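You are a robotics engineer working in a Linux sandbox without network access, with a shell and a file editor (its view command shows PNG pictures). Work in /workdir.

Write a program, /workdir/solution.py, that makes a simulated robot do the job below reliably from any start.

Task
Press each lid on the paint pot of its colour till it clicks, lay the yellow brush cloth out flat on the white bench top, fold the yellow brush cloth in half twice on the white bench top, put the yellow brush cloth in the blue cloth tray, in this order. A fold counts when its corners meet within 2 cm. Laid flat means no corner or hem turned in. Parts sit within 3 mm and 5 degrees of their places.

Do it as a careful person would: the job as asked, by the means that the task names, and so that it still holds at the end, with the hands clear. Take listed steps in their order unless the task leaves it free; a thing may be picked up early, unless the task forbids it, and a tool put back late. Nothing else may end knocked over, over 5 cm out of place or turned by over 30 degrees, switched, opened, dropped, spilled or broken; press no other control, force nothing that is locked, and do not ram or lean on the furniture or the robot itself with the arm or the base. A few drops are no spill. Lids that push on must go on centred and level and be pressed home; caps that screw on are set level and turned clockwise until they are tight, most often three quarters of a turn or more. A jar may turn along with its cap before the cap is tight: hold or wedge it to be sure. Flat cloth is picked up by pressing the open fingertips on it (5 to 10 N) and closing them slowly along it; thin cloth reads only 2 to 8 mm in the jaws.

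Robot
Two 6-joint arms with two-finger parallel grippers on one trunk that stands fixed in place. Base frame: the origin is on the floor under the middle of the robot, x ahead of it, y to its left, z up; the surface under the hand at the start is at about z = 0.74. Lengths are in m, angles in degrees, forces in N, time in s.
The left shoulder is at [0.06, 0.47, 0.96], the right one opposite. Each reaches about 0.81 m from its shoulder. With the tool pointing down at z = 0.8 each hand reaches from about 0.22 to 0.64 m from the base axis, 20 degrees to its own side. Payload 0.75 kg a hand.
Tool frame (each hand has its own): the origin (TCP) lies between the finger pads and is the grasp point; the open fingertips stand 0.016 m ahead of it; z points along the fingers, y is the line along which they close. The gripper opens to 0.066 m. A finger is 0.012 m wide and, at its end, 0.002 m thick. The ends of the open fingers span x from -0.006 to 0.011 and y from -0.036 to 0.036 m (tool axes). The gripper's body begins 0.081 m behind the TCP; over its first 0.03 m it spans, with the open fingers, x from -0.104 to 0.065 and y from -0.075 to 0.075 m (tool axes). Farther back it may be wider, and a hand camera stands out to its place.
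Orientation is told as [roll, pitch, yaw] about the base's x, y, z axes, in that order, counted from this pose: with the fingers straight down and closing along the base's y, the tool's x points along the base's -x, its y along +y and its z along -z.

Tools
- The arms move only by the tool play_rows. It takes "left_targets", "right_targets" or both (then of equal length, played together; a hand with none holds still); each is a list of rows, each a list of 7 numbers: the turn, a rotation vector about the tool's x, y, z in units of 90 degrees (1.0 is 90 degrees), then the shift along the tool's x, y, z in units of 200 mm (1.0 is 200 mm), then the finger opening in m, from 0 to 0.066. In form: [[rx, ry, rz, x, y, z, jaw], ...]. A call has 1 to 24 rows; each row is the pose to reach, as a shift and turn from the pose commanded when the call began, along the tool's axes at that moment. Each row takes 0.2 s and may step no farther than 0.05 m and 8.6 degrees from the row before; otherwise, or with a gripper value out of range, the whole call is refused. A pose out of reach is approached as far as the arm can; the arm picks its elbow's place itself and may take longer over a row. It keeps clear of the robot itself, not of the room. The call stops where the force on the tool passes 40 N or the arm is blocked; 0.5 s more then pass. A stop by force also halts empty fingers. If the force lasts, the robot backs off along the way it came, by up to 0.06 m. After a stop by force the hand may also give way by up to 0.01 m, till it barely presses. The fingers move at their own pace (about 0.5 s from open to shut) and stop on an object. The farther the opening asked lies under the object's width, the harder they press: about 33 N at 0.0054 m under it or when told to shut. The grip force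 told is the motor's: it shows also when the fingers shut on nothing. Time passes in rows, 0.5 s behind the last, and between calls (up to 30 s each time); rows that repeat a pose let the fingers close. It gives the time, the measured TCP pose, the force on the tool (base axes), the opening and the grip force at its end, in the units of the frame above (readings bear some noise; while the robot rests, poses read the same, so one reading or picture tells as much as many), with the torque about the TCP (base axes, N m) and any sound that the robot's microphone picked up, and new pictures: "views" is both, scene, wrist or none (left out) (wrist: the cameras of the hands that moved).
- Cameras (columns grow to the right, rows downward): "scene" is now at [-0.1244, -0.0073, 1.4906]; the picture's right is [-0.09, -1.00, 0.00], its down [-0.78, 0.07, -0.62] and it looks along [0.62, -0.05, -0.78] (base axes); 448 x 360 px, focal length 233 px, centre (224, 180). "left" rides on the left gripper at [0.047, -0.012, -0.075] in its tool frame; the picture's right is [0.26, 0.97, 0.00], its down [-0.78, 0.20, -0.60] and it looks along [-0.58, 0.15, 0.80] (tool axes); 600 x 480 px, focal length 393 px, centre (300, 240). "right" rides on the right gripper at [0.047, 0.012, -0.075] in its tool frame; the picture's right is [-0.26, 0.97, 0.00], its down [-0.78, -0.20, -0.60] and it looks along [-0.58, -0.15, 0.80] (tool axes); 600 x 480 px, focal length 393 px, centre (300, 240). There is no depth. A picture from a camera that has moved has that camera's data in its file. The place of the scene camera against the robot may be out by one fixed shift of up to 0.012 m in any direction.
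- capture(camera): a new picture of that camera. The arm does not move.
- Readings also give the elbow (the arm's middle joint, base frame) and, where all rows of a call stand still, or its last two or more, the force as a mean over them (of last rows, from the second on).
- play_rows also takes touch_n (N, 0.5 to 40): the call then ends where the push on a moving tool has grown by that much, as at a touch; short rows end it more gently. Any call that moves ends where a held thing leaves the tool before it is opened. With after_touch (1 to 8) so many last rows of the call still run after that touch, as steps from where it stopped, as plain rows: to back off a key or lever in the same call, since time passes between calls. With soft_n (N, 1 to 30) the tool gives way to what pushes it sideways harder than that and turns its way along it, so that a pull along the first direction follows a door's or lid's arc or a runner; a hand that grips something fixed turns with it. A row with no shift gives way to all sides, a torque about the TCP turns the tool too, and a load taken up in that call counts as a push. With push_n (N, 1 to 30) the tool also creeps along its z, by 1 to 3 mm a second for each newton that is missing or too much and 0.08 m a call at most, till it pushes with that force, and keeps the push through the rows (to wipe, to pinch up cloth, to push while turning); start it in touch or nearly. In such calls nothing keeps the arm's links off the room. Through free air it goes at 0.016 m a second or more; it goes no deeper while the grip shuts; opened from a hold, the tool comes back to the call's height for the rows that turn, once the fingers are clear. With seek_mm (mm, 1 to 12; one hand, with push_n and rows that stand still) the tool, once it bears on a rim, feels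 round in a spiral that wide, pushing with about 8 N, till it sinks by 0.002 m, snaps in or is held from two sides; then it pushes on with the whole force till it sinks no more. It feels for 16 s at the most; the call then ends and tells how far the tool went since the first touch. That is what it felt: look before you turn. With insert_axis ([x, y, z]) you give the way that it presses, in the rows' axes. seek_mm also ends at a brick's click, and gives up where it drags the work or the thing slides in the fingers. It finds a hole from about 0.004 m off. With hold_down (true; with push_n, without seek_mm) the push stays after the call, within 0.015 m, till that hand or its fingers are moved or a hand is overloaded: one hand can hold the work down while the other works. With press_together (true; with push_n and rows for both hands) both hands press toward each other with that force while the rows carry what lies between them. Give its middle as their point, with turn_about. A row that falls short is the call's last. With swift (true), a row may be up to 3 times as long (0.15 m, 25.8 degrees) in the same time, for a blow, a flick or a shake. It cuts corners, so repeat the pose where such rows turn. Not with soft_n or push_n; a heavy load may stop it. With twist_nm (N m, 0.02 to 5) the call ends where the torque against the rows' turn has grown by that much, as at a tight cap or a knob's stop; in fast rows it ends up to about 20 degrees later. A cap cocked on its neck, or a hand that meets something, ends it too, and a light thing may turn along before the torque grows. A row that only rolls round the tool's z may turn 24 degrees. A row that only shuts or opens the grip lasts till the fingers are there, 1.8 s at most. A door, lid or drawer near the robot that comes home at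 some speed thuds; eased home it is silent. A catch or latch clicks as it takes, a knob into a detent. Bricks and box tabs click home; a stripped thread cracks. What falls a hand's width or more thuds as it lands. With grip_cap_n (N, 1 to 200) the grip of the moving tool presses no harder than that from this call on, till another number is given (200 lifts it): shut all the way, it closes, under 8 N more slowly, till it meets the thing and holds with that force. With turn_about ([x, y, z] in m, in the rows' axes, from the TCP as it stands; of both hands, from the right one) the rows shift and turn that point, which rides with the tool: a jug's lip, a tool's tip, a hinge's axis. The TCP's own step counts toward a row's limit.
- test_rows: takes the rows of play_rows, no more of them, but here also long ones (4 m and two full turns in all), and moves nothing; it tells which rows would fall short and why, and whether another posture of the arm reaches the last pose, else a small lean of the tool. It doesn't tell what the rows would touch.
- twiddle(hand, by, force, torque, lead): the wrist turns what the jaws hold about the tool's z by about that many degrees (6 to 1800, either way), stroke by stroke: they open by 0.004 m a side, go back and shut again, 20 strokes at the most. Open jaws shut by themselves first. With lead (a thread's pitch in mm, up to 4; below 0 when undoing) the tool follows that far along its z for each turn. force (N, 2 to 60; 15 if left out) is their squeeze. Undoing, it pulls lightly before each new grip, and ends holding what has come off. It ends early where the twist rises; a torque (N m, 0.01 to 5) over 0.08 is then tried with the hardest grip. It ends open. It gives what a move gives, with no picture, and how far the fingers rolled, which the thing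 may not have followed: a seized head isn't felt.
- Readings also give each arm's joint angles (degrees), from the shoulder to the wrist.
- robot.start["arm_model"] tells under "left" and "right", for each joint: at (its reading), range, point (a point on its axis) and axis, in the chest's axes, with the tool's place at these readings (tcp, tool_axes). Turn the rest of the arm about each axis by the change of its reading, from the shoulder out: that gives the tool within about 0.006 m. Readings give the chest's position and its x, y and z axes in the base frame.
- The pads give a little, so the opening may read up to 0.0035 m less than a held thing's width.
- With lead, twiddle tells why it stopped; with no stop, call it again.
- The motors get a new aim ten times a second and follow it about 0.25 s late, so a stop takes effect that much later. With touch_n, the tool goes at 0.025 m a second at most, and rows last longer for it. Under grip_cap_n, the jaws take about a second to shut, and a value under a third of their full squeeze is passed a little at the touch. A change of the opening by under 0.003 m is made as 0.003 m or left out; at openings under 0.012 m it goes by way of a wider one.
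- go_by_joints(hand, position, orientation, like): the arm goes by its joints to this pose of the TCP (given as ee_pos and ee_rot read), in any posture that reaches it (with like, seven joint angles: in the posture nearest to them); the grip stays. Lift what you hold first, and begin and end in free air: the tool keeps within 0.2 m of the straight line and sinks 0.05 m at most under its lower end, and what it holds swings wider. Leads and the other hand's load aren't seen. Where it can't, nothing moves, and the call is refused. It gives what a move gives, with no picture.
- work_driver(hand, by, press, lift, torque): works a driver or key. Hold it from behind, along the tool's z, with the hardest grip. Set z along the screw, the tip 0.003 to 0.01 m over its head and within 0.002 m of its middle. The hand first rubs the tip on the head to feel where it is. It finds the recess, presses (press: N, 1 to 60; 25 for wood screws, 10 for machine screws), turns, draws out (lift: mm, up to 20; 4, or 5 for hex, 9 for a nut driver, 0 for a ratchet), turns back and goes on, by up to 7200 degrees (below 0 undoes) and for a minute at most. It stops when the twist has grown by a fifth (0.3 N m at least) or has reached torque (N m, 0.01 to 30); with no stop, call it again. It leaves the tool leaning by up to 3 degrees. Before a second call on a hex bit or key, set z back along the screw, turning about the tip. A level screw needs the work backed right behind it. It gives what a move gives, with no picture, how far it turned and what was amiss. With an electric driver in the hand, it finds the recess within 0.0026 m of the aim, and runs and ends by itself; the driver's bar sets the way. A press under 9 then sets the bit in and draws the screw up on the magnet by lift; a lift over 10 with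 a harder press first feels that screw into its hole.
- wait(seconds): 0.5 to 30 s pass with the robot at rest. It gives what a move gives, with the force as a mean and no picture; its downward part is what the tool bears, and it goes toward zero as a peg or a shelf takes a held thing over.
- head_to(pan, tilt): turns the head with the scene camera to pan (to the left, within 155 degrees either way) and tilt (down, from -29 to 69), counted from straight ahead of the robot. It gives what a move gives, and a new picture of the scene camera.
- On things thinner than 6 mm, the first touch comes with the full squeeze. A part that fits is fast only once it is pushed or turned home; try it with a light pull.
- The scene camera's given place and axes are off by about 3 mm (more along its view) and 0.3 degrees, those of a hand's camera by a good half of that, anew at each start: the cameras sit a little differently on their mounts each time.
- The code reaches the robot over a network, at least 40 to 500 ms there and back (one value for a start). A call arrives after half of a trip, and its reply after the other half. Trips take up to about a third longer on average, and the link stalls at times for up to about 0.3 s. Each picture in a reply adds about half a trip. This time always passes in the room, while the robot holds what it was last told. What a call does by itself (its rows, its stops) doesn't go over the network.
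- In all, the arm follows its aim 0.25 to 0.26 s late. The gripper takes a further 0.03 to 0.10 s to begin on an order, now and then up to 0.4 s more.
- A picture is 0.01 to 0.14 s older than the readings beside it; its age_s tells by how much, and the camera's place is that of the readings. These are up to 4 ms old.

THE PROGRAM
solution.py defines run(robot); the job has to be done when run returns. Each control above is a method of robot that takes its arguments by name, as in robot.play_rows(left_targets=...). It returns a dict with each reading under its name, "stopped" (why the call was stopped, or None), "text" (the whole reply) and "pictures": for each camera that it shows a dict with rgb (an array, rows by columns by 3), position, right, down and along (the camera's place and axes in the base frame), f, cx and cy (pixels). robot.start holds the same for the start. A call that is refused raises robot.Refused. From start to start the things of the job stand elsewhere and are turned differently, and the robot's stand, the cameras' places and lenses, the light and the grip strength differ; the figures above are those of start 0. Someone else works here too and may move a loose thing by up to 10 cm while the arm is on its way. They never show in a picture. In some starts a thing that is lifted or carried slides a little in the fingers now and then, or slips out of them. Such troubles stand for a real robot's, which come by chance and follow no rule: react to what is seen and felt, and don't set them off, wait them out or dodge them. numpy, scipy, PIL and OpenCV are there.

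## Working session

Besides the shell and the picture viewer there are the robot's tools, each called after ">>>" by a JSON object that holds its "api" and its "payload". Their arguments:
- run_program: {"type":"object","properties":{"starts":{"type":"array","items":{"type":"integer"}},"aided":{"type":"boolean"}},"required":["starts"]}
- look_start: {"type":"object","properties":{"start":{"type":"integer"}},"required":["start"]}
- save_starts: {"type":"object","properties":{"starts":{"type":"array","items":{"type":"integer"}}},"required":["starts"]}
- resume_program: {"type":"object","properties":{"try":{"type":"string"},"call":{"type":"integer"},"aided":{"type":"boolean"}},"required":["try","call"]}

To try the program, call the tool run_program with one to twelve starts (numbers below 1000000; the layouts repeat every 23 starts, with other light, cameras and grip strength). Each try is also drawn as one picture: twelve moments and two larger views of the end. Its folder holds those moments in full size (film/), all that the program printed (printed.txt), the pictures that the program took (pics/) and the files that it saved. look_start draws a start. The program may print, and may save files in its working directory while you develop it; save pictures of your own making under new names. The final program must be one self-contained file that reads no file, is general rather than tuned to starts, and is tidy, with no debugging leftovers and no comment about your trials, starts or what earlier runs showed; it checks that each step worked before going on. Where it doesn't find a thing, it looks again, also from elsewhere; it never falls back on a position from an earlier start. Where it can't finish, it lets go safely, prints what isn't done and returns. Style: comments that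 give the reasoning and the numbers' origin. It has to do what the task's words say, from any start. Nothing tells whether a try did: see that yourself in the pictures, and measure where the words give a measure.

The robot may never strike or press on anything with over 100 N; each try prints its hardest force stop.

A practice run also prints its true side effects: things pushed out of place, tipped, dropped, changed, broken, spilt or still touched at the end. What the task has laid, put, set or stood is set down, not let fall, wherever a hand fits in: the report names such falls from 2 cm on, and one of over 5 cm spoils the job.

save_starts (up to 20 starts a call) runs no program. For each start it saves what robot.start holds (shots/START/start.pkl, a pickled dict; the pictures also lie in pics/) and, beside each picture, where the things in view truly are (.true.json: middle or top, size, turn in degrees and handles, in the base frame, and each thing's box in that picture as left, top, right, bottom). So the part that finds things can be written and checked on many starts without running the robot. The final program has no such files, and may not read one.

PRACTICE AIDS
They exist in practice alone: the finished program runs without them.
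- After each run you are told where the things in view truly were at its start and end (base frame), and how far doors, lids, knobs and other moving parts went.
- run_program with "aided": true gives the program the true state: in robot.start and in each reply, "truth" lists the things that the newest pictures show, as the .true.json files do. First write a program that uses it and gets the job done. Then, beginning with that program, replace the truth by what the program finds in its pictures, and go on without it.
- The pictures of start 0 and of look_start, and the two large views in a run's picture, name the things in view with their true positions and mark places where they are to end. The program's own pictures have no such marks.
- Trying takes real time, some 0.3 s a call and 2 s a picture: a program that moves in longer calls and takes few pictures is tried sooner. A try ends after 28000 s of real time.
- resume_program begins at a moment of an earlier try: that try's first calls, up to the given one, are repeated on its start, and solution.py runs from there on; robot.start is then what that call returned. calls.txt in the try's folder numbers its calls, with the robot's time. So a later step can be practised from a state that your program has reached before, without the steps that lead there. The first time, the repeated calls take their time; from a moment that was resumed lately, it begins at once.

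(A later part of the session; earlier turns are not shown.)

```bash
cd /workdir && cat src/00_head.py src/10_arm.py
```

```text
"""Lids on the paint pots; brush cloth spread, folded twice and put in its tray."""
import itertools
import re
from contextlib import suppress

import cv2
import numpy as np
from scipy import ndimage

BENCH_Z = 0.74    # height of the bench top, from the robot's description
TIP = 0.016       # the fingertips stand this far ahead of the TCP
OPEN = 0.066      # widest opening of the jaws
UP = np.array([0.0, 0.0, 1.0])
FINGERS_DOWN = np.diag([-1.0, 1.0, -1.0])   # tool axes at roll = pitch = yaw = 0


class Setback(Exception):
    """An attempt at a step has failed; the message says why."""


# ---------------------------------------------------------------- geometry

def norm(v):
    return np.linalg.norm(v, axis=-1)


def unit(v):
    v = np.asarray(v, float)
    return v / np.maximum(norm(v), 1e-12)[..., None]


def turn(vector):
    """Rotation matrix of a rotation vector (radians)."""
    return cv2.Rodrigues(np.asarray(vector, float))[0]


def turn_vector(matrix):
    """Rotation vector of a matrix; unlike OpenCV's it is exact for tiny angles too."""
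    skew = (matrix - matrix.T)[[2, 0, 1], [1, 2, 0]] / 2
    sine, cosine = norm(skew), (np.trace(matrix) - 1) / 2
    if cosine < -0.99:
        return cv2.Rodrigues(matrix)[0].ravel()
    return skew if sine < 1e-9 else skew * np.arctan2(sine, cosine) / sine


def heading(degrees):
    """Level unit vector at this angle from the base's x."""
    return np.array([np.cos(np.radians(degrees)), np.sin(np.radians(degrees)), 0.0])


def bearing(v):
    return float(np.degrees(np.arctan2(v[1], v[0])))


def wrap(degrees, period=360):
    return (degrees + period / 2) % period - period / 2


def at_height(point, z):
    return np.array([point[0], point[1], z])


def tool_axes(yaw=0.0, tilt=0.0, toward=0.0):
    """Fingers down, closing across the bearing `yaw` (the way the hand's camera
    looks), then leaned by `tilt` so that they point out to the bearing `toward`."""
    return turn(np.radians(tilt) * heading(toward - 90)) @ turn(np.radians(yaw) * UP) @ FINGERS_DOWN


def lean_and_yaw(axes):
    """Split tool axes into the level rotation vector that leans the fingers, and the yaw."""
    across = np.cross(-UP, axes[:, 2])
    lean = unit(across) * np.arctan2(norm(across), -axes[2, 2])
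    return lean, bearing(-(turn(-lean) @ axes)[:, 0])


def axes_from_reading(angles):
    roll, pitch, yaw = np.radians(angles)
    return turn([0, 0, yaw]) @ turn([0, pitch, 0]) @ turn([roll, 0, 0]) @ FINGERS_DOWN


def reading_from_axes(axes):
    m = axes @ FINGERS_DOWN
    return np.degrees([np.arctan2(m[2, 1], m[2, 2]), -np.arcsin(m[2, 0]), np.arctan2(m[1, 0], m[0, 0])])


def blur(image, sigma):
    return cv2.GaussianBlur(image, (0, 0), sigma)


def disc(radius):
    size = 2 * int(round(radius)) + 1
    return cv2.getStructuringElement(cv2.MORPH_ELLIPSE, (size, size))


def grow(mask, radius):
    return cv2.dilate(mask.astype(np.uint8), disc(radius)) > 0


def shrink(mask, radius):
    return cv2.erode(mask.astype(np.uint8), disc(radius)) > 0


class Grid:
    """A plan of the bench: rows run along x, columns along y, `step` metres apart."""

    def __init__(self, x0, x1, y0, y1, step):
        self.origin, self.step = np.array([x0, y0]), step
        self.shape = (int((x1 - x0) / step), int((y1 - y0) / step))

    def cells(self, points):
        """(column, row) of points."""
        return ((np.asarray(points)[..., :2] - self.origin) / self.step)[..., ::-1]

    def points(self, cells, z=BENCH_Z):
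        xy = np.asarray(cells, float)[..., ::-1] * self.step + self.origin
        return np.concatenate([xy, np.full(xy.shape[:-1] + (1,), z)], -1)

    def everywhere(self, z=BENCH_Z):
        return self.points(np.indices(self.shape)[::-1].transpose(1, 2, 0), z)

    def read(self, image, points, outside=0.0):
        cells = self.cells(points)
        return ndimage.map_coordinates(np.asarray(image, np.float32), [cells[..., 1], cells[..., 0]],
                                       order=1, cval=outside)


def once(method):
    """Keep what a method without arguments returns."""
    def kept(self):
        known = self.__dict__.setdefault("known", {})
        if method not in known:
            known[method] = method(self)
        return known[method]
    return kept


class Picture:
    """A picture with its camera's place and axes (right, down, along) in the base frame."""

    def __init__(self, data, arm=None):
        self.rgb = np.asarray(data["rgb"])
        self.focal = data["f"]
        self.centre = np.array([data["cx"], data["cy"]]) - 0.5
        self.told = (np.array(data["position"], float), np.array([data["right"], data["down"], data["along"]]).T)
        self.position, self.axes = self.told
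        self.arm = arm
        if arm is not None:
            self.joints, self.width = arm.q.copy(), arm.width
            self.correct(arm.error)

    def correct(self, error):
        """Move a hand camera from where it was read to where it is, given the arm's errors."""
        read_tcp, read_axes = self.arm.forward(self.joints)
        self.tip, self.tool = self.arm.true_pose(self.joints, error)
        self.position = self.tip + self.tool @ (read_axes.T @ (self.told[0] - read_tcp) + error[11:14] - TIP * UP)
        self.axes = self.tool @ turn(error[14:17]) @ read_axes.T @ self.told[1]

    def pixels(self, points):
        local = (points - self.position) @ self.axes
        return local[..., :2] / np.maximum(local[..., 2:], 1e-3) * self.focal + self.centre

    def rays(self, pixels):
        flat = (np.asarray(pixels, float) - self.centre) / self.focal
        return np.concatenate([flat, np.ones(flat.shape[:-1] + (1,))], -1) @ self.axes.T

    def on_level(self, pixels, z=BENCH_Z):
        """Where the rays through these pixels meet the height z."""
        rays = self.rays(pixels)
        return self.position + rays * (z - self.position[2]) / np.minimum(rays[..., 2:], -1e-3)

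    def from_above(self, image, grid, z=BENCH_Z):
        """`image` (of this picture's size) as a plan of the level z; 0 where it shows nothing."""
        pixels = self.pixels(grid.everywhere(z)).astype(np.float32)
        return cv2.remap(np.asarray(image, np.float32), pixels.clip(-9, 9999), None, cv2.INTER_LINEAR)

    @once
    def smooth(self):
        return blur(self.rgb.astype(np.float32), 0.7)

    @once
    def hidden(self):
        """1 where the hand's own open fingers are in the way."""
        if self.arm is None or self.width < OPEN / 2:
            return np.zeros(self.rgb.shape[:2], np.float32)
        return self.arm.fingers.astype(np.float32)

    @once
    def balanced(self):
        """Colours as shares of the bench's white, which takes out exposure and colour cast.
        The bench fills the brightest part of every picture that is used."""
        image = self.rgb.astype(np.float32)
        least = blur(image, 1.5).min(2)
        low, high = np.percentile(least, [80, 97])
        return image / image[(least >= low) & (least <= high)].mean(0).clip(1)

    def tinted(self):
        """Colours freed of the camera's cast alone; this also serves where no bench is in view."""
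        if self.arm is None:
            return self.balanced()
        return self.rgb.astype(np.float32) / self.arm.white


# ---------------------------------------------------------------- the arms

JOINTS = [0, 1, 3, 4, 5, 6]   # of the seven that are listed, the third doesn't move
UPPER_ARM, FOREARM, HAND = 0.306, 0.3, 0.2   # lengths from arm_model; the hand's is wrist to TCP
# Corners of the gripper's body from the fingertips, in tool axes, as described.
BODY = np.array([[x, y, -0.081 - TIP] for x in (-0.104, 0.065) for y in (-0.075, 0.075)])
# The hand as balls (x, y, z from the fingertips in tool axes, radius), taken from pictures of it:
# fingers, their rail, the camera, the box opposite, and the wrist.
BALLS = np.array([[0, 0, -0.035, 0.028], [0.003, 0, -0.07, 0.04], [0, -0.055, -0.105, 0.028], [0, 0.055, -0.105, 0.028],
                  [0.052, 0, -0.1, 0.018], [-0.085, 0, -0.135, 0.033], [-0.01, 0, -0.13, 0.04], [0, 0, -0.18, 0.035],
                  [0, 0, -0.225, 0.04]])
ROBOT_FRONT, ROBOT_FRONT_TOP = 0.185, 0.94   # test_rows keeps those corners ahead of this x, up to this z
# How the soft joints answer, measured as command minus reading on the resting arm:
STIFFNESS = np.array([43.0, 265.0, 227.0, 10.0, 37.0, 10.4])   # N m per radian
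FRICTION = np.radians([0.24, 0.65, 0.44, 0.0, 0.08, 0.3])      # lag behind the last movement
SAG = np.radians([0.0, 2.36, 1.7, 0.0, 6.0, 0.0])              # per metre of the hand's lever
# Spread of the errors in the readings: six joint zeros, shift (3) and lean (2) of the
# arm's foot, shift (3) and turn (3) of the camera on its mount. They follow the
# description: tool 2 to 6 degrees and some mm off, cameras about 2 mm and 0.2 degrees.
ERROR_SPREAD = np.r_[np.radians([1.5, 0.7, 0.9, 4, 3, 4]), 0.005, 0.005, 0.003, np.radians([0.3, 0.3]),
                     [0.0015] * 3, np.radians([0.2] * 3)]


def balls(position, axes):
    return position + BALLS[:, :3] @ axes.T


def gap(first, second):
    """The room between two hands at these poses."""
    return (norm(balls(*first)[:, None] - balls(*second)) - BALLS[:, 3] - BALLS[:, 3:]).min()


class Arm:
    """One arm's kinematics and state. Joint vectors are motor readings in radians;
    poses are true ones, of the point between the fingertips, unless they come from forward()."""

    def __init__(self, side, start):
        model, chest = start["arm_model"][side], np.array(start["chest position"])
        self.side = side
        self.sign = 1 if side == "left" else -1
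        self.at = np.radians(model["at"])[JOINTS]
        self.limits = np.radians(model["range"])[JOINTS]
        self.joint_axes = unit(np.array(model["axis"])[JOINTS])
        self.joint_points = np.array(model["point"])[JOINTS] + chest
        self.tcp = np.array(model["tcp"]) + chest
        self.tool = turn(turn_vector(np.array(model["tool_axes"]).T @ FINGERS_DOWN)) @ FINGERS_DOWN
        self.shoulder = self.joint_points[1]
        self.error = np.zeros(len(ERROR_SPREAD))
        self.read(start)
        self.aim = self.q.copy()             # joints that the arm is meant to stand at
        self.command = self.forward(self.q)  # the pose that the next rows count from
        self.jaw = OPEN                      # opening asked for
        self.push = np.zeros(3)              # force that the tool is meant to press with
        self.white = self.fingers = None     # its camera's white, and the pixels of the open fingers

    def chain(self, q):
        """Each joint's axis and point, and the tool's pose, at joint angles q."""
        rotation, shift, axes, points = np.eye(3), np.zeros(3), [], []
        for axis, point, angle in zip(self.joint_axes, self.joint_points, q - self.at):
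            axes.append(rotation @ axis)
            points.append(rotation @ point + shift)
            step = turn(axes[-1] * angle)
            rotation, shift = step @ rotation, step @ (shift - points[-1]) + points[-1]
        return np.array(axes), np.array(points), rotation @ self.tcp + shift, rotation @ self.tool

    def forward(self, q):
        return self.chain(q)[2:]

    def inverse(self, position, axes, q):
        """Joints near q that give this pose (Newton's method), or None."""
        for _ in range(25):
            joint_axes, points, tcp, tool = self.chain(q)
            miss = np.r_[position - tcp, turn_vector(axes @ tool.T)]
            if norm(miss) < 1e-5:
                return q
            jacobian = np.hstack([np.cross(joint_axes, tcp - points), joint_axes]).T
            step = np.linalg.solve(jacobian.T @ jacobian + 1e-7 * np.eye(6), jacobian.T @ miss)
            q = q + step * min(1.0, 0.6 / max(abs(step)))
        return None

    def true_pose(self, q, error=None):
        error = self.error if error is None else error
        position, axes = self.forward(q + error[:6])
        lean = turn([error[9], error[10], 0])
        return self.shoulder + error[6:9] + lean @ (position + TIP * axes[:, 2] - self.shoulder), lean @ axes

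    def joints_for(self, position, axes, near=None):
        """Readings at which the tool truly has this pose, or None if it is out of reach."""
        lean = turn([self.error[9], self.error[10], 0])
        position = self.shoulder + lean.T @ (position - self.shoulder - self.error[6:9])
        axes = lean.T @ axes
        position = position - TIP * axes[:, 2]
        wrist = position - HAND * axes[:, 2] - self.shoulder
        if norm(wrist) > UPPER_ARM + FOREARM - 0.004:
            return None
        if near is None:
            way = self.sign * bearing(wrist)
            near = np.radians([-way, 20, 80, 0, 70, wrap(self.sign * bearing(axes[:, 1]) - self.sign * 90 - way)])
        q = self.inverse(position, axes, near + self.error[:6])
        if q is None:
            return None
        q = q - self.error[:6]
        room = np.radians(2)   # left for the sag and friction allowances
        return q if np.all((q > self.limits[:, 0] + room) & (q < self.limits[:, 1] - room)) else None

    def reaches(self, position, fingers):
        """Whether the tips can be at `position` with the fingers along these directions, short of a
        straight elbow, with the upper arm within 77 degrees of upright (its stop is at 81) and the
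        wrist bent by less than 115 (its stop is at 126)."""
        wrist = position - (HAND + TIP) * fingers - self.shoulder - self.error[6:9]
        span = norm(wrist)
        bend = np.arccos(np.clip((UPPER_ARM ** 2 + span ** 2 - FOREARM ** 2) / (2 * UPPER_ARM * span), -1, 1))
        slope = np.arctan2(norm(wrist[..., :2]), wrist[..., 2])
        along = (unit(wrist[..., :2]) * fingers[..., :2]).sum(-1) * np.sin(slope + bend) + fingers[..., 2] * np.cos(slope + bend)
        return (span < 0.595) & (slope - bend < np.radians(77)) & (along > np.cos(np.radians(115)))

    def can(self, position, axes):
        """Whether the hand can take this pose, with its body clear of the robot's own, the wrist's
        roll short of its stops, and the wrist bent: rows can't lead through a straight one."""
        body = position + BODY @ axes.T
        clear = np.all((body[:, 0] > ROBOT_FRONT) | (body[:, 2] > ROBOT_FRONT_TOP))
        rolled = abs(wrap(lean_and_yaw(axes)[1] - self.outward(position)))
        if not (clear and rolled < 150 and self.reaches(position, axes[:, 2])):
            return False
        q = self.joints_for(position, axes)
        return q is not None and q[4] > np.radians(14)

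    def leaned_to_reach(self, position, axes):
        """`axes` leaned outward by the least that brings `position` within reach, or None."""
        pivot, fingers = heading(self.outward(position) - 90), axes[:, 2]
        angles = np.radians(np.arange(0, 90, 0.5))[:, None]
        leaned = (fingers * np.cos(angles) + np.cross(pivot, fingers) * np.sin(angles)
                  + pivot * (pivot @ fingers) * (1 - np.cos(angles)))
        fine = self.reaches(position, leaned)
        return turn(pivot * angles[fine.argmax()]) @ axes if fine.any() else None

    def command_for(self, q, moving=0.0, push=np.zeros(3)):
        """The pose to ask for so that the soft joints end up at q, pressing with `push`."""
        axes, points, tcp, tool = self.chain(q)
        weight = np.cross(tcp - 0.14 * tool[:, 2] - points, -UP)
        pressing = np.cross(tcp + TIP * tool[:, 2] - points, push)
        return self.forward(q - SAG * (axes * weight).sum(1) + FRICTION * moving
                            + (axes * pressing).sum(1) / STIFFNESS)

    def as_numbers(self, position, axes, jaw, push, before=None):
        """Position (3), lean (3), yaw, jaw and push (3) in one vector that can be interpolated.
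        The yaw is kept within half a turn of the arm's own bearing, as the wrist's roll is."""
        numbers = np.zeros(11) if before is None else before.copy()
        for part, value in ((slice(0, 3), position), (7, jaw), (slice(8, 11), push)):
            if value is not None:
                numbers[part] = value
        if axes is not None:
            numbers[3:6], yaw = lean_and_yaw(axes)
            numbers[6] = np.radians(self.outward(numbers) + wrap(yaw - self.outward(numbers)))
        return numbers

    def read(self, reply):
        key = self.side + "_"
        # The pose is told more finely than the joints are.
        told = np.radians(reply[key + "joint angles"])[JOINTS]
        fine = self.inverse(np.array(reply[key + "ee_pos"]), axes_from_reading(reply[key + "ee_rot"]), told)
        self.q = fine if fine is not None and max(abs(fine - told)) < 0.05 else told
        self.width = reply[key + "width"]
        self.force = np.array(reply.get(key + "mean force", reply[key + "force"]))

    @property
    def position(self):
        return self.true_pose(self.q)[0]

    @property
    def axes(self):
        return self.true_pose(self.q)[1]

    @property
    def aimed(self):
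        return self.true_pose(self.aim)

    def outward(self, point):
        """Bearing of a point as seen from the shoulder."""
        return bearing(np.asarray(point)[:2] - self.shoulder[:2])


class Way:
    """A waypoint; what is left out stays as it was."""

    def __init__(self, position=None, axes=None, jaw=None, push=None):
        self.position, self.axes, self.jaw, self.push = position, axes, jaw, push


class Rig:
    """The robot, moved and read in true base coordinates."""

    def __init__(self, robot):
        self.robot = robot
        self.left, self.right = self.arms = [Arm(side, robot.start) for side in ("left", "right")]
        self.reply = robot.start
        self.heard = ""

    def other(self, arm):
        return self.right if arm is self.left else self.left

    def take(self, reply):
        self.reply = reply
        self.heard += str(reply.get("heard", ""))
        for arm in self.arms:
            arm.read(reply)
        return reply

    def wait(self, seconds=0.5):
        self.take(self.robot.wait(seconds=seconds))

    def look(self, arm=None):
        """A picture from this arm's camera, or from the scene camera."""
        name = arm.side if arm else "scene"
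        return Picture(self.robot.capture(camera=name)["pictures"][name], arm)

    def swing(self, arm, position, axes):
        """Go by the joints, through free air. This also tells exactly what is commanded."""
        position = np.asarray(position, float)
        axes = arm.leaned_to_reach(position, axes)
        q = None if axes is None else arm.joints_for(position, axes)
        if q is None:
            raise Setback("a pose is out of reach")
        self.swing_to(arm, q, 2)

    def keep_apart(self, paths):
        """The robot lets its hands run into each other, so their paths ({arm: joints}) are checked here."""
        steps = max(map(len, paths.values()))
        poses = [[arm.aimed] + [arm.true_pose(q) for q in paths[arm]] if arm in paths else [arm.aimed] * (steps + 1)
                 for arm in self.arms]
        gaps = [gap(*pair) for pair in zip(*poses)]
        if min(gaps) < min(0.004, gaps[0] - 0.002):
            raise Setback("the hands would touch each other")

    def swing_to(self, arm, q, halvings):
        self.keep_apart({arm: np.linspace(arm.aim, q, 20)})
        command = arm.command_for(q)
        like = np.zeros(7)
        like[JOINTS] = np.degrees(q)
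        try:
            self.take(self.robot.go_by_joints(hand=arm.side, position=command[0].tolist(),
                                              orientation=reading_from_axes(command[1]).tolist(), like=like.tolist()))
        except self.robot.Refused as refusal:
            if not halvings:
                raise Setback(str(refusal)) from refusal
            # A wide arc is refused for straying from the straight line; its halves stray less.
            self.swing_to(arm, (arm.aim + q) / 2, halvings - 1)
            self.swing_to(arm, q, halvings - 1)
        arm.aim, arm.command, arm.push = q, command, np.zeros(3)

    def move(self, ways, speed=0.15, **options):
        """Lead one or both arms ({arm: [Way, ...]}) along straight lines, in step with each
        other; a hand leans outward where it must to reach."""
        rows = {arm: [] for arm in ways}
        joints = {arm: arm.aim for arm in ways}
        moving = {arm: np.zeros(6) for arm in ways}
        state = {arm: arm.as_numbers(*arm.aimed, arm.jaw, arm.push) for arm in ways}
        for leg in zip(*ways.values()):
            goal = {arm: arm.as_numbers(way.position, way.axes, way.jaw, way.push, state[arm])
                    for arm, way in zip(ways, leg)}
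            change = np.abs([goal[arm] - state[arm] for arm in ways])
            # A row lasts 0.2 s. It turns by 6 degrees and adds 3 N at most; in slow moves the
            # jaws go 6 mm a row.
            count = int(np.ceil(max(norm(change[:, :3]).max() / (0.2 * speed), norm(change[:, 3:7]).max() / 0.105,
                                    change[:, 7].max() / 0.006 * (speed < 0.1), change[:, 8:].max() / 3, 0.5)))
            for arm in ways:
                for now in np.linspace(state[arm], goal[arm], count + 1)[1:]:
                    axes = arm.leaned_to_reach(now[:3], turn(now[3:6]) @ turn(now[6] * UP) @ FINGERS_DOWN)
                    q = None if axes is None else arm.joints_for(now[:3], axes, joints[arm])
                    if q is None:
                        raise Setback("a pose is out of reach")
                    # Friction turns round within about 0.15 degrees of a joint's movement.
                    moving[arm] = np.clip(moving[arm] + (q - joints[arm]) / np.radians(0.15), -1, 1)
                    joints[arm] = q
                    rows[arm].append((arm.command_for(q, moving[arm], now[8:]), now[7], q, now[8:]))
            state = goal
        self.keep_apart({arm: [row[2] for row in played] for arm, played in rows.items()})
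        # Let the arm catch up, then drop the friction allowance, or it would creep on.
        for arm, played in rows.items():
            _, jaw, q, push = played[-1]
            played += [played[-1], (arm.command_for(q, 0.0, push), jaw, q, push)]
        self.play(rows, **options)

    def play(self, rows, **options):
        """Play rows of (commanded pose, jaw, aimed joints, push), 24 to a call."""
        while any(rows.values()):
            rows = self.within_limits(rows, 3 if options.get("swift") else 1)
            targets = {}
            for arm, played in rows.items():
                origin, frame = arm.command
                targets[arm.side + "_targets"] = [
                    [*(turn_vector(frame.T @ axes) / (np.pi / 2)).tolist(),
                     *(frame.T @ (position - origin) / 0.2).tolist(), float(np.clip(jaw, 0, OPEN))]
                    for (position, axes), jaw, _, _ in played[:24]]
            reply = self.take(self.robot.play_rows(**targets, **options))
            # A call also ends when the fingers lose touch with something. That is no reason to
            # stay there; what they hold is told by their opening afterwards.
            lost = re.search(r"row (\d+).*left the tool", reply["stopped"] or "")
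            done = int(lost[1]) if lost else 24
            for arm, played in rows.items():
                arm.command, arm.jaw, arm.aim, arm.push = played[:done][-1]
                if reply["stopped"]:
                    arm.command = arm.forward(arm.q)
            if not lost and (reply["stopped"] or "out of reach" in reply["text"]):
                for arm in rows:
                    arm.aim, arm.command, arm.push = arm.q.copy(), arm.forward(arm.q), np.zeros(3)
                raise Setback(reply["stopped"] or "an arm couldn't follow its path")
            rows = {arm: played[min(done, len(played) - bool(lost)):] for arm, played in rows.items()}

    @staticmethod
    def within_limits(rows, factor):
        """Split rows that would step farther than the 0.05 m and 8.6 degrees allowed."""
        out = {arm: [] for arm in rows}
        before = {arm: arm.command for arm in rows}
        for step in zip(*rows.values()):
            change = {arm: (row[0][0] - before[arm][0], turn_vector(before[arm][1].T @ row[0][1]))
                      for arm, row in zip(rows, step)}
            count = int(max(max(norm(shift) / 0.049, np.degrees(norm(twist)) / 8.4)
                            for shift, twist in change.values()) / factor) + 1
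            for arm, row in zip(rows, step):
                (position, axes), (shift, twist) = before[arm], change[arm]
                out[arm] += [((position + shift * k / count, axes @ turn(twist * k / count)), *row[1:])
                             for k in range(1, count + 1)]
                before[arm] = row[0]
        return out

    def go(self, arm, position=None, axes=None, jaw=None, push=None, **options):
        self.move({arm: [Way(position, axes, jaw, push)]}, **options)

    def open(self, *arms):
        """Open the jaws where they are, whatever the pose."""
        self.play({arm: [(arm.command, OPEN, arm.aim, np.zeros(3))] * 3 for arm in arms})

    def shift(self, arm, vector, **options):
        self.go(arm, arm.aimed[0] + np.asarray(vector), **options)

    def rise(self, arm, height, **options):
        if arm.aimed[0][2] < height - 0.001:
            self.go(arm, at_height(arm.aimed[0], height), **options)

    def travel(self, arm, position, axes, height, jaw=None, speed=0.15):
        """Up to `height` at least, across, and down to `position`."""
        start = arm.aimed[0]
        self.move({arm: [Way(at_height(start, max(height, start[2]))),
                                Way(at_height(position, max(height, position[2])), axes, jaw), Way(position)]}, speed)

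    def settle(self, *arms, within=0.001):
        """Nudge joints that friction has left short of their aim."""
        for _ in range(3):
            if all(norm(arm.position - arm.aimed[0]) < within for arm in arms):
                return
            rows = {}
            for arm in arms:
                moving = np.clip((arm.aim - arm.q) / np.radians(0.12), -1.15, 1.15)
                rows[arm] = [(arm.command_for(arm.aim, share * moving), arm.jaw, arm.aim, np.zeros(3))
                             for share in (1, 1, 1, 0)]
            self.play(rows)
```

```bash
cd /workdir && cat src/50_see.py src/52_outline.py src/55_hold.py
```

```text
# ---------------------------------------------------------------- seeing the cloth and the room for it

PLAN = Grid(0.16, 0.86, -0.8, 0.6, 0.002)
CLOTH_LEVEL = BENCH_Z + 0.002


def is_wood(colours):
    """Blue lies 0.11 to 0.27 under red and green on the board and 0.03 at most on the bench;
    unlike on a green lid, red is about as strong as green."""
    red, green, blue = colours.transpose(2, 0, 1)
    return (np.minimum(red, green) - blue > 0.065 * (red + 0.03)) & (red > 0.9 * green)


def is_blue(colours):
    """Blue leads red by 0.25 of its own strength or more on the tray, and by 0.05 at most on the bench."""
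    return colours[..., 2] - colours[..., 0] > 0.17 * (colours.max(-1) + 0.08)


def largest(mask):
    labels, count = ndimage.label(mask)
    return labels == 1 + np.bincount(labels.ravel())[1:].argmax() if count else mask


def cloth_pixels(picture, lead=0.28):
    """Where a picture shows cloth, and where the black robot hides what is behind.
    Red's lead over blue is 0.3 to 0.75 of it on the cloth, and about 0.2 on wood. Green lies
    0.66 to 1 of the way from blue to red on the cloth, 0.6 on wood and 0.5 on cork; it may
    pass red where that is overexposed."""
    red, green, blue = blur(picture.tinted(), 1.0).transpose(2, 0, 1)
    hue = (green - blue) / np.maximum(red - blue, 0.01)
    yellow = (hue > 0.63) & ((hue < 1.2) | (picture.smooth()[..., 0] > 245))
    cloth = (np.maximum(red, green) - blue > lead * (red + 0.05)) & yellow & (picture.hidden() < 0.5)
    cloth = shrink(grow(shrink(cloth, 1), 3), 2)
    dark = np.maximum(np.maximum(red, green), blue) < 0.2
    return cloth, (picture.hidden() > 0.5) | (grow(shrink(dark, 3), 6) & ~cloth)


def cloth_plan(pictures, level=CLOTH_LEVEL, lead=0.28):
    """On the plan: where all the pictures that see a place show cloth, and what they see."""
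    cloth, seen = np.ones(PLAN.shape, bool), np.zeros(PLAN.shape, bool)
    for picture in pictures:
        yellow, hidden = cloth_pixels(picture, lead)
        shows = picture.from_above(~hidden, PLAN, level) > 0.99
        cloth &= ~shows | (picture.from_above(yellow, PLAN, level) > 0.5)
        seen |= shows
    return cloth & seen, seen


def joint_plan(pictures, scene):
    """The hands' pictures give the outline. The coarser scene picture, shifted to agree with them, fills
    in what they don't see, and slopes that are bleached from where they look."""
    (cloth, seen), rough = cloth_plan(pictures), largest(cloth_plan([scene])[0])
    if (cloth & rough).any():
        shift = np.argwhere(largest(cloth)).mean(0) - np.argwhere(rough & seen).mean(0)
        rough = ndimage.shift(rough, shift.clip(-12, 12).round(), order=0)
    pale = cloth_plan(pictures, lead=0.1)[0]
    return cloth | (rough & ~seen) | (pale & grow(shrink(pale & ~cloth, 1), 2) & grow(rough, 2))


def spots(mask):
    return PLAN.points(np.argwhere(mask)[:, ::-1])


def way_in(points, tip):
    return unit(points[norm(points - tip) < 0.05].mean(0) - tip)


def tip_of(points, direction):
    """The end of these points in a direction, and the way from there into the cloth."""
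    reach = points @ direction
    tip = points[(reach > reach.max() - 0.002) & (norm(points - points[reach.argmax()]) < 0.02)].mean(0)
    return tip, way_in(points, tip)


def box_in(pictures, test, level, within):
    """Corners of the rectangle round the largest patch, between these two y, whose colour passes
    `test` in any of the pictures (glare may bleach it in the others); None if there is none."""
    places = PLAN.everywhere(level)
    mask = np.zeros(PLAN.shape, bool)
    for picture in pictures:
        cloth, hidden = cloth_pixels(picture)
        passes = test(blur(picture.balanced(), 1.0)) & ~hidden & ~grow(cloth, 4)
        mask |= (picture.from_above(passes, PLAN, level) > 0.5) & (unit(places - picture.position)[..., 2] < -0.45)
    mask &= (places[..., 1] > within[0]) & (places[..., 1] < within[1])
    patch = largest(grow(shrink(mask, 3), 3))   # drops fringes and thin paint marks
    if patch.sum() * PLAN.step ** 2 < 0.005:
        return None
    return PLAN.points(cv2.boxPoints(cv2.minAreaRect(np.argwhere(patch)[:, ::-1].astype(np.float32))))


def has_size(corners, size, tolerance):
    return corners is not None and max(abs(np.sort(norm(np.diff(corners[:3], axis=0))) - size)) < tolerance


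LONG, SHORT = 0.415, 0.294   # the cloth's sides, measured in pictures of it lying flat
LAYER = 0.002                # what each layer adds to the height, by the jaws' readings
AHEAD, LEFT = heading(0), heading(90)


class Outline:
    """The cloth as it lies, from above. Its ends are near (-1) and far (1), its sides right (-1) and left (1)."""

    def __init__(self, mask, pictures=()):
        self.pictures = pictures
        self.mask = ndimage.binary_fill_holes(largest(mask))
        self.points = spots(self.mask)
        if len(self.points) < 500:
            raise Setback("the cloth isn't seen")
        self.depth = ndimage.distance_transform_edt(self.mask)[self.mask] * PLAN.step   # of each point
        self.share = len(self.points) * PLAN.step ** 2 / (LONG * SHORT)   # of the cloth's whole area
        box = cv2.boxPoints(cv2.minAreaRect(self.points[:, :2].astype(np.float32)))
        self.yaw = wrap(bearing(box[1] - box[0]), 90)
        for _ in range(2):
            self.meetings = {}
            for end, side in itertools.product((-1, 1), repeat=2):
                normals, offsets = zip(self.edge(end * heading(self.yaw)), self.edge(side * heading(self.yaw + 90)))
                self.meetings[end, side] = at_height(np.linalg.solve(np.array(normals)[:, :2], offsets), BENCH_Z)
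            ahead, across = np.array(list(self.meetings)).T @ np.array(list(self.meetings.values())) / 2
            self.yaw, self.size = bearing(ahead + np.cross(across, UP)), norm(np.array([ahead, across]))
        self.middle = np.mean(list(self.meetings.values()), axis=0)
        self.ahead, self.across = heading(self.yaw), heading(self.yaw + 90)

    def edge(self, outward):
        """The line (normal, offset) along the middle three quarters of the side that faces this way.
        It goes by medians, which a raised or tucked piece doesn't disturb."""
        along = np.cross(UP, outward)
        place = self.points @ along
        limits = place.min() + np.ptp(place) * np.linspace(0.125, 0.875, 25)
        reach = ndimage.maximum(self.points @ outward, np.digitize(place, limits), np.arange(1, 25))
        slope = np.clip(np.median(reach[12:] - reach[:12]) / (limits[12] - limits[0]), -0.3, 0.3)
        return outward - slope * along, np.median(reach - slope * (limits[1:] + limits[:-1]) / 2) + PLAN.step / 4

    def gap(self, end, side):
        """How far the cloth stays from where its edges would meet."""
        return norm(self.points - self.meetings[end, side]).min()

    def corner(self, end, side):
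        if self.gap(end, side) < 0.02:
            return self.meetings[end, side]
        return tip_of(self.points, unit(end * self.ahead + side * self.across))[0]

    def widest(self):
        return self.points[self.depth.argmax()]

    def tips(self):
        """Its pointed places, sharpest first, each with the way into the cloth. Round a free
        corner a quarter of a circle is cloth, round the end of a fold a third or more."""
        circle = disc(0.024 / PLAN.step).astype(np.float32)
        share = np.where(self.mask, cv2.filter2D(self.mask.astype(np.float32), -1, circle / circle.sum()), 1)
        sharp = (share == ndimage.minimum_filter(share, 25)) & (share < 0.36)
        return [(tip, way_in(self.points, tip)) for tip in spots(sharp)[share[sharp].argsort()]]

    def seams(self):
        """The area (mm2) of sharp shading more than 14 mm inside the outline. The weave and the hands' soft
        shadows stay under 3 % in this band; the edge of a layer that is short or turned back doesn't."""
        x, y, _ = self.middle
        grid = Grid(x - 0.2, x + 0.2, y - 0.2, y + 0.2, 0.001)
        sharp = np.zeros(grid.shape, bool)
        for picture in self.pictures:
            light = picture.from_above(np.log(picture.rgb[..., :2].mean(2) + 10), grid, CLOTH_LEVEL + 2 * LAYER)
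            cloth = picture.from_above(cloth_pixels(picture, 0.1)[0], grid, CLOTH_LEVEL + 2 * LAYER) > 0.99
            sharp |= (abs(blur(light, 1.2) - blur(light, 3)) > 0.03) & shrink(cloth, 7)
        return int((sharp & (PLAN.read(shrink(self.mask, 7), grid.everywhere()) > 0.5)).sum())

    def width(self, end):
        return norm(self.corner(end, 1) - self.corner(end, -1))

    def whole_end(self, end):
        """Whether an end is a whole short side with both its corners. The smallest tuck takes 12 mm off a corner.
        At the near end, which has hung out straight, a corner that was pinched stands up and hides up to 18."""
        gap = max(self.gap(end, 1), self.gap(end, -1))
        return abs(self.width(end) - SHORT) < 0.017 and gap < (0.0115 if end > 0 else 0.019)

    def is_flat(self):
        """A hem that is turned in by a finger's width already costs 4 % of the area."""
        return self.whole_end(1) and self.whole_end(-1) and self.size[0] > LONG - 0.008 and self.share > 0.97


# ---------------------------------------------------------------- handling cloth

OVER_ALL = 0.83   # fingertips at this height clear the pots and the heaped cloth


def facing(arm, point, lean=0.0, aside=0.0):
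    """Tool axes with fingers and camera turned outward, toward `point`."""
    way = arm.outward(point) + aside
    return tool_axes(way, lean, way)


def side_on(arm, inward):
    """Closing along x, so that the jaws lie in the plane of a cloth that hangs between the hands,
    with the fingers leaning toward the other hand."""
    return tool_axes(-90 * arm.sign, inward, -90 * arm.sign)


def on_bench(point, axes):
    """Fingertip position at which the lowest edge of the leaning fingertips touches `point`."""
    edge = np.interp(-axes[2, 0], [-0.1, 0.1], [-0.006, 0.011])
    return at_height(point, BENCH_Z + 0.001) - edge * axes[:, 0]


def grips(arm, point, yaws, leans=(0, 5, 10, -10, 15, -15, 20, -20, 25, 30, 35, 40, 45)):
    """The poses for pinching at `point`, the most upright first. The hand leans only about
    its closing line, so that both fingertips touch."""
    for lean, yaw in itertools.product(leans, yaws):
        axes = tool_axes(yaw, lean, yaw)
        if arm.can(on_bench(point, axes), axes):
            yield on_bench(point, axes), axes


def first(poses):
    for pose in poses:
        return pose
    raise Setback("the cloth is out of reach")


def grip_along(arm, point, closing, **options):
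    """The pose that closes along this direction at `point`, with the camera looking outward."""
    outward = arm.outward(point)
    yaw = outward + wrap(bearing(closing) + 90 - outward, 180)
    return first(pose for off in (0, 6, -6, 12, -12, 20, -20) for pose in grips(arm, point, [yaw + off], **options))


def holding(arm, least=0.00015):
    """Shut on nothing the jaws read 0, on a mere edge some tenths of a mm, on a layer 1 to 2 mm."""
    return arm.jaw == 0 and arm.width > least


def still_held(*arms):
    if not all(map(holding, arms)):
        raise Setback("the cloth isn't in the fingers")


def hover(rig, holds, jaw):
    """Bring the fingertips just over the poses {arm: (position, axes)}."""
    rig.move({arm: [Way(at_height(arm.aimed[0], max(arm.aimed[0][2], OVER_ALL))),
                    Way(at_height(position, OVER_ALL), axes, jaw), Way(position + 0.02 * UP)]
              for arm, (position, axes) in holds.items()})
    rig.settle(*holds, within=0.0015)


def pinch(rig, holds, force=7.0, opening=OPEN, toward=None):
    """Press the open fingertips on the cloth and shut them slowly, pressing 2 N harder as the cloth
    gathers. It is too stiff to buckle over less than about 5 cm, so the jaws open wide. With `toward`
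    ({arm: direction}) the hands follow their jaws, so that the finger on that side stands still."""
    hover(rig, holds, opening)
    rig.move({arm: [Way(position), Way(push=-force * UP)] for arm, (position, _) in holds.items()}, speed=0.04)
    slide = {arm: opening / 2 * unit(at_height(axes[:, 1], 0)) * np.sign(axes[:, 1] @ toward[arm]) if toward else 0
             for arm, (_, axes) in holds.items()}
    count = int(round(opening / 0.006))
    # The arm follows its aim one row later than the jaws do.
    rig.move({arm: [Way(position + min(1, (k + 1) / count) * slide[arm], jaw=opening * (1 - k / count),
                        push=-(force + 2 * k / count) * UP) for k in range(count + 1)]
              for arm, (position, _) in holds.items()})
    rig.move({arm: [Way(push=0 * UP), Way(position + slide[arm] + 0.015 * UP)]
              for arm, (position, _) in holds.items()}, speed=0.05)


def stroke(arm, room, choices):
    """Poses along the first of these strokes (from, to) that a hand can make. It leans only where
    it must, for a leaning hand's camera comes as low as the pots."""
    for start, end in choices:
        paths = [[next(grips(arm, point, [yaw]), None) for point in np.linspace(start, end, 4)]
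                 for yaw in arm.outward((start + end) / 2) + np.array([0, 30, -30, 60, -60])]
        paths = [path for path in paths if all(path)]
        if paths and (room is None or room.is_clear(np.linspace(start, end, 12), 0.03)):
            return min(paths, key=lambda path: max(axes[2, 2] for _, axes in path))
    raise Setback("the cloth is out of reach")


def drag(rig, strokes, force=5.0, jaw=0.004):
    """Slide the cloth, with all its layers, under fingertips, which grip it better than the bench does."""
    hover(rig, {arm: path[0] for arm, path in strokes.items()}, jaw)
    rig.move({arm: [Way(path[0][0]), Way(push=-force * UP), *(Way(*pose) for pose in path[1:]),
                    Way(push=0 * UP), Way(path[-1][0] + 0.02 * UP)] for arm, path in strokes.items()}, speed=0.06)


def abreast(rig, apart, inward=15.0):
    """A stance: for each hand its place from the middle between them, and its axes."""
    return {arm: (arm.sign * apart / 2 * LEFT, side_on(arm, inward)) for arm in rig.arms}


def turned(stance, rotation):
    return {arm: (rotation @ offset, rotation @ axes) for arm, (offset, axes) in stance.items()}


def lead(rig, *stations, **options):
    """Lead the hands through stations of (middle, stance)."""
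    rig.move({arm: [Way(np.array(middle) + stance[arm][0], stance[arm][1]) for middle, stance in stations]
              for arm in stations[0][1]}, **options)


def lay(rig, stance, start, end, length, level=BENCH_Z):
    """Lower a cloth that hangs by `length`, so that it lands at `start` and trails behind the hands.
    Their path bulges (a superellipse of power 1.4), which draws the part that has landed taut."""
    start, end = at_height(start, level), at_height(end, level)
    path = [(start + (end - start) * max(1 - share ** 1.4, 0) ** (1 / 1.4) + share * length * UP, stance)
            for share in (1 + 0.03 / length, 1, 0.95, 0.85, 0.7, 0.5, 0.3, 0.16)]
    lead(rig, path[0])
    rig.wait(1)
    still_held(*stance)
    lead(rig, *path[1:], speed=0.12)


def lift_off(rig, *arms, jaw=0.03):
    """Open, and draw the fingers back along their own length."""
    rig.move({arm: [Way(jaw=jaw), Way(arm.aimed[0] - 0.05 * arm.aimed[1][:, 2])] for arm in arms}, speed=0.1)
    rig.move({arm: [Way(at_height(arm.aimed[0], max(arm.aimed[0][2], 0.88)), jaw=OPEN)] for arm in arms})


def put_down(rig, lane):
    """Lay whatever the hands hold in the lane, and take them away."""
    holders = [arm for arm in rig.arms if holding(arm)]
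    with suppress(Setback):
        if len(holders) == 2:
            stance = abreast(rig, 0.2, 20)
            lead(rig, ([0.4, lane, 1.05], stance), ([0.48, lane, 0.8], stance))
        elif holders:
            arm = holders[0]
            park(rig, rig.other(arm))
            # Its tail lands first and stays clear of the heap, to be picked up by again.
            rig.rise(arm, 1.0)
            rig.swing(arm, [0.33, lane, 1.23], facing(arm, [0.33, lane]))
            rig.go(arm, [0.52, lane + 0.02 * arm.sign, 0.79], facing(arm, [0.52, lane], 10))
    with suppress(Setback):
        rig.open(*rig.arms)
    for arm in rig.arms * 2:   # one may be in the other's way at first
        with suppress(Setback):
            park(rig, arm)


def look_at_cloth(rig, lane):
    """Each hand's fingers hide a part that the other sees; the scene camera fills in the rest."""
    rig.move({arm: [Way(at_height(arm.aimed[0], max(arm.aimed[0][2], 0.9)), jaw=OPEN)] for arm in rig.arms})
    for arm in sorted(rig.arms, key=lambda arm: -arm.sign * (arm.aimed[0][1] - lane)):
        rig.swing(arm, [0.38, lane + arm.sign * 0.3, 1.04], side_on(arm, -10))
    rig.wait()
    pictures = [rig.look(arm) for arm in rig.arms]
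    return Outline(joint_plan(pictures, rig.look()), pictures)
```

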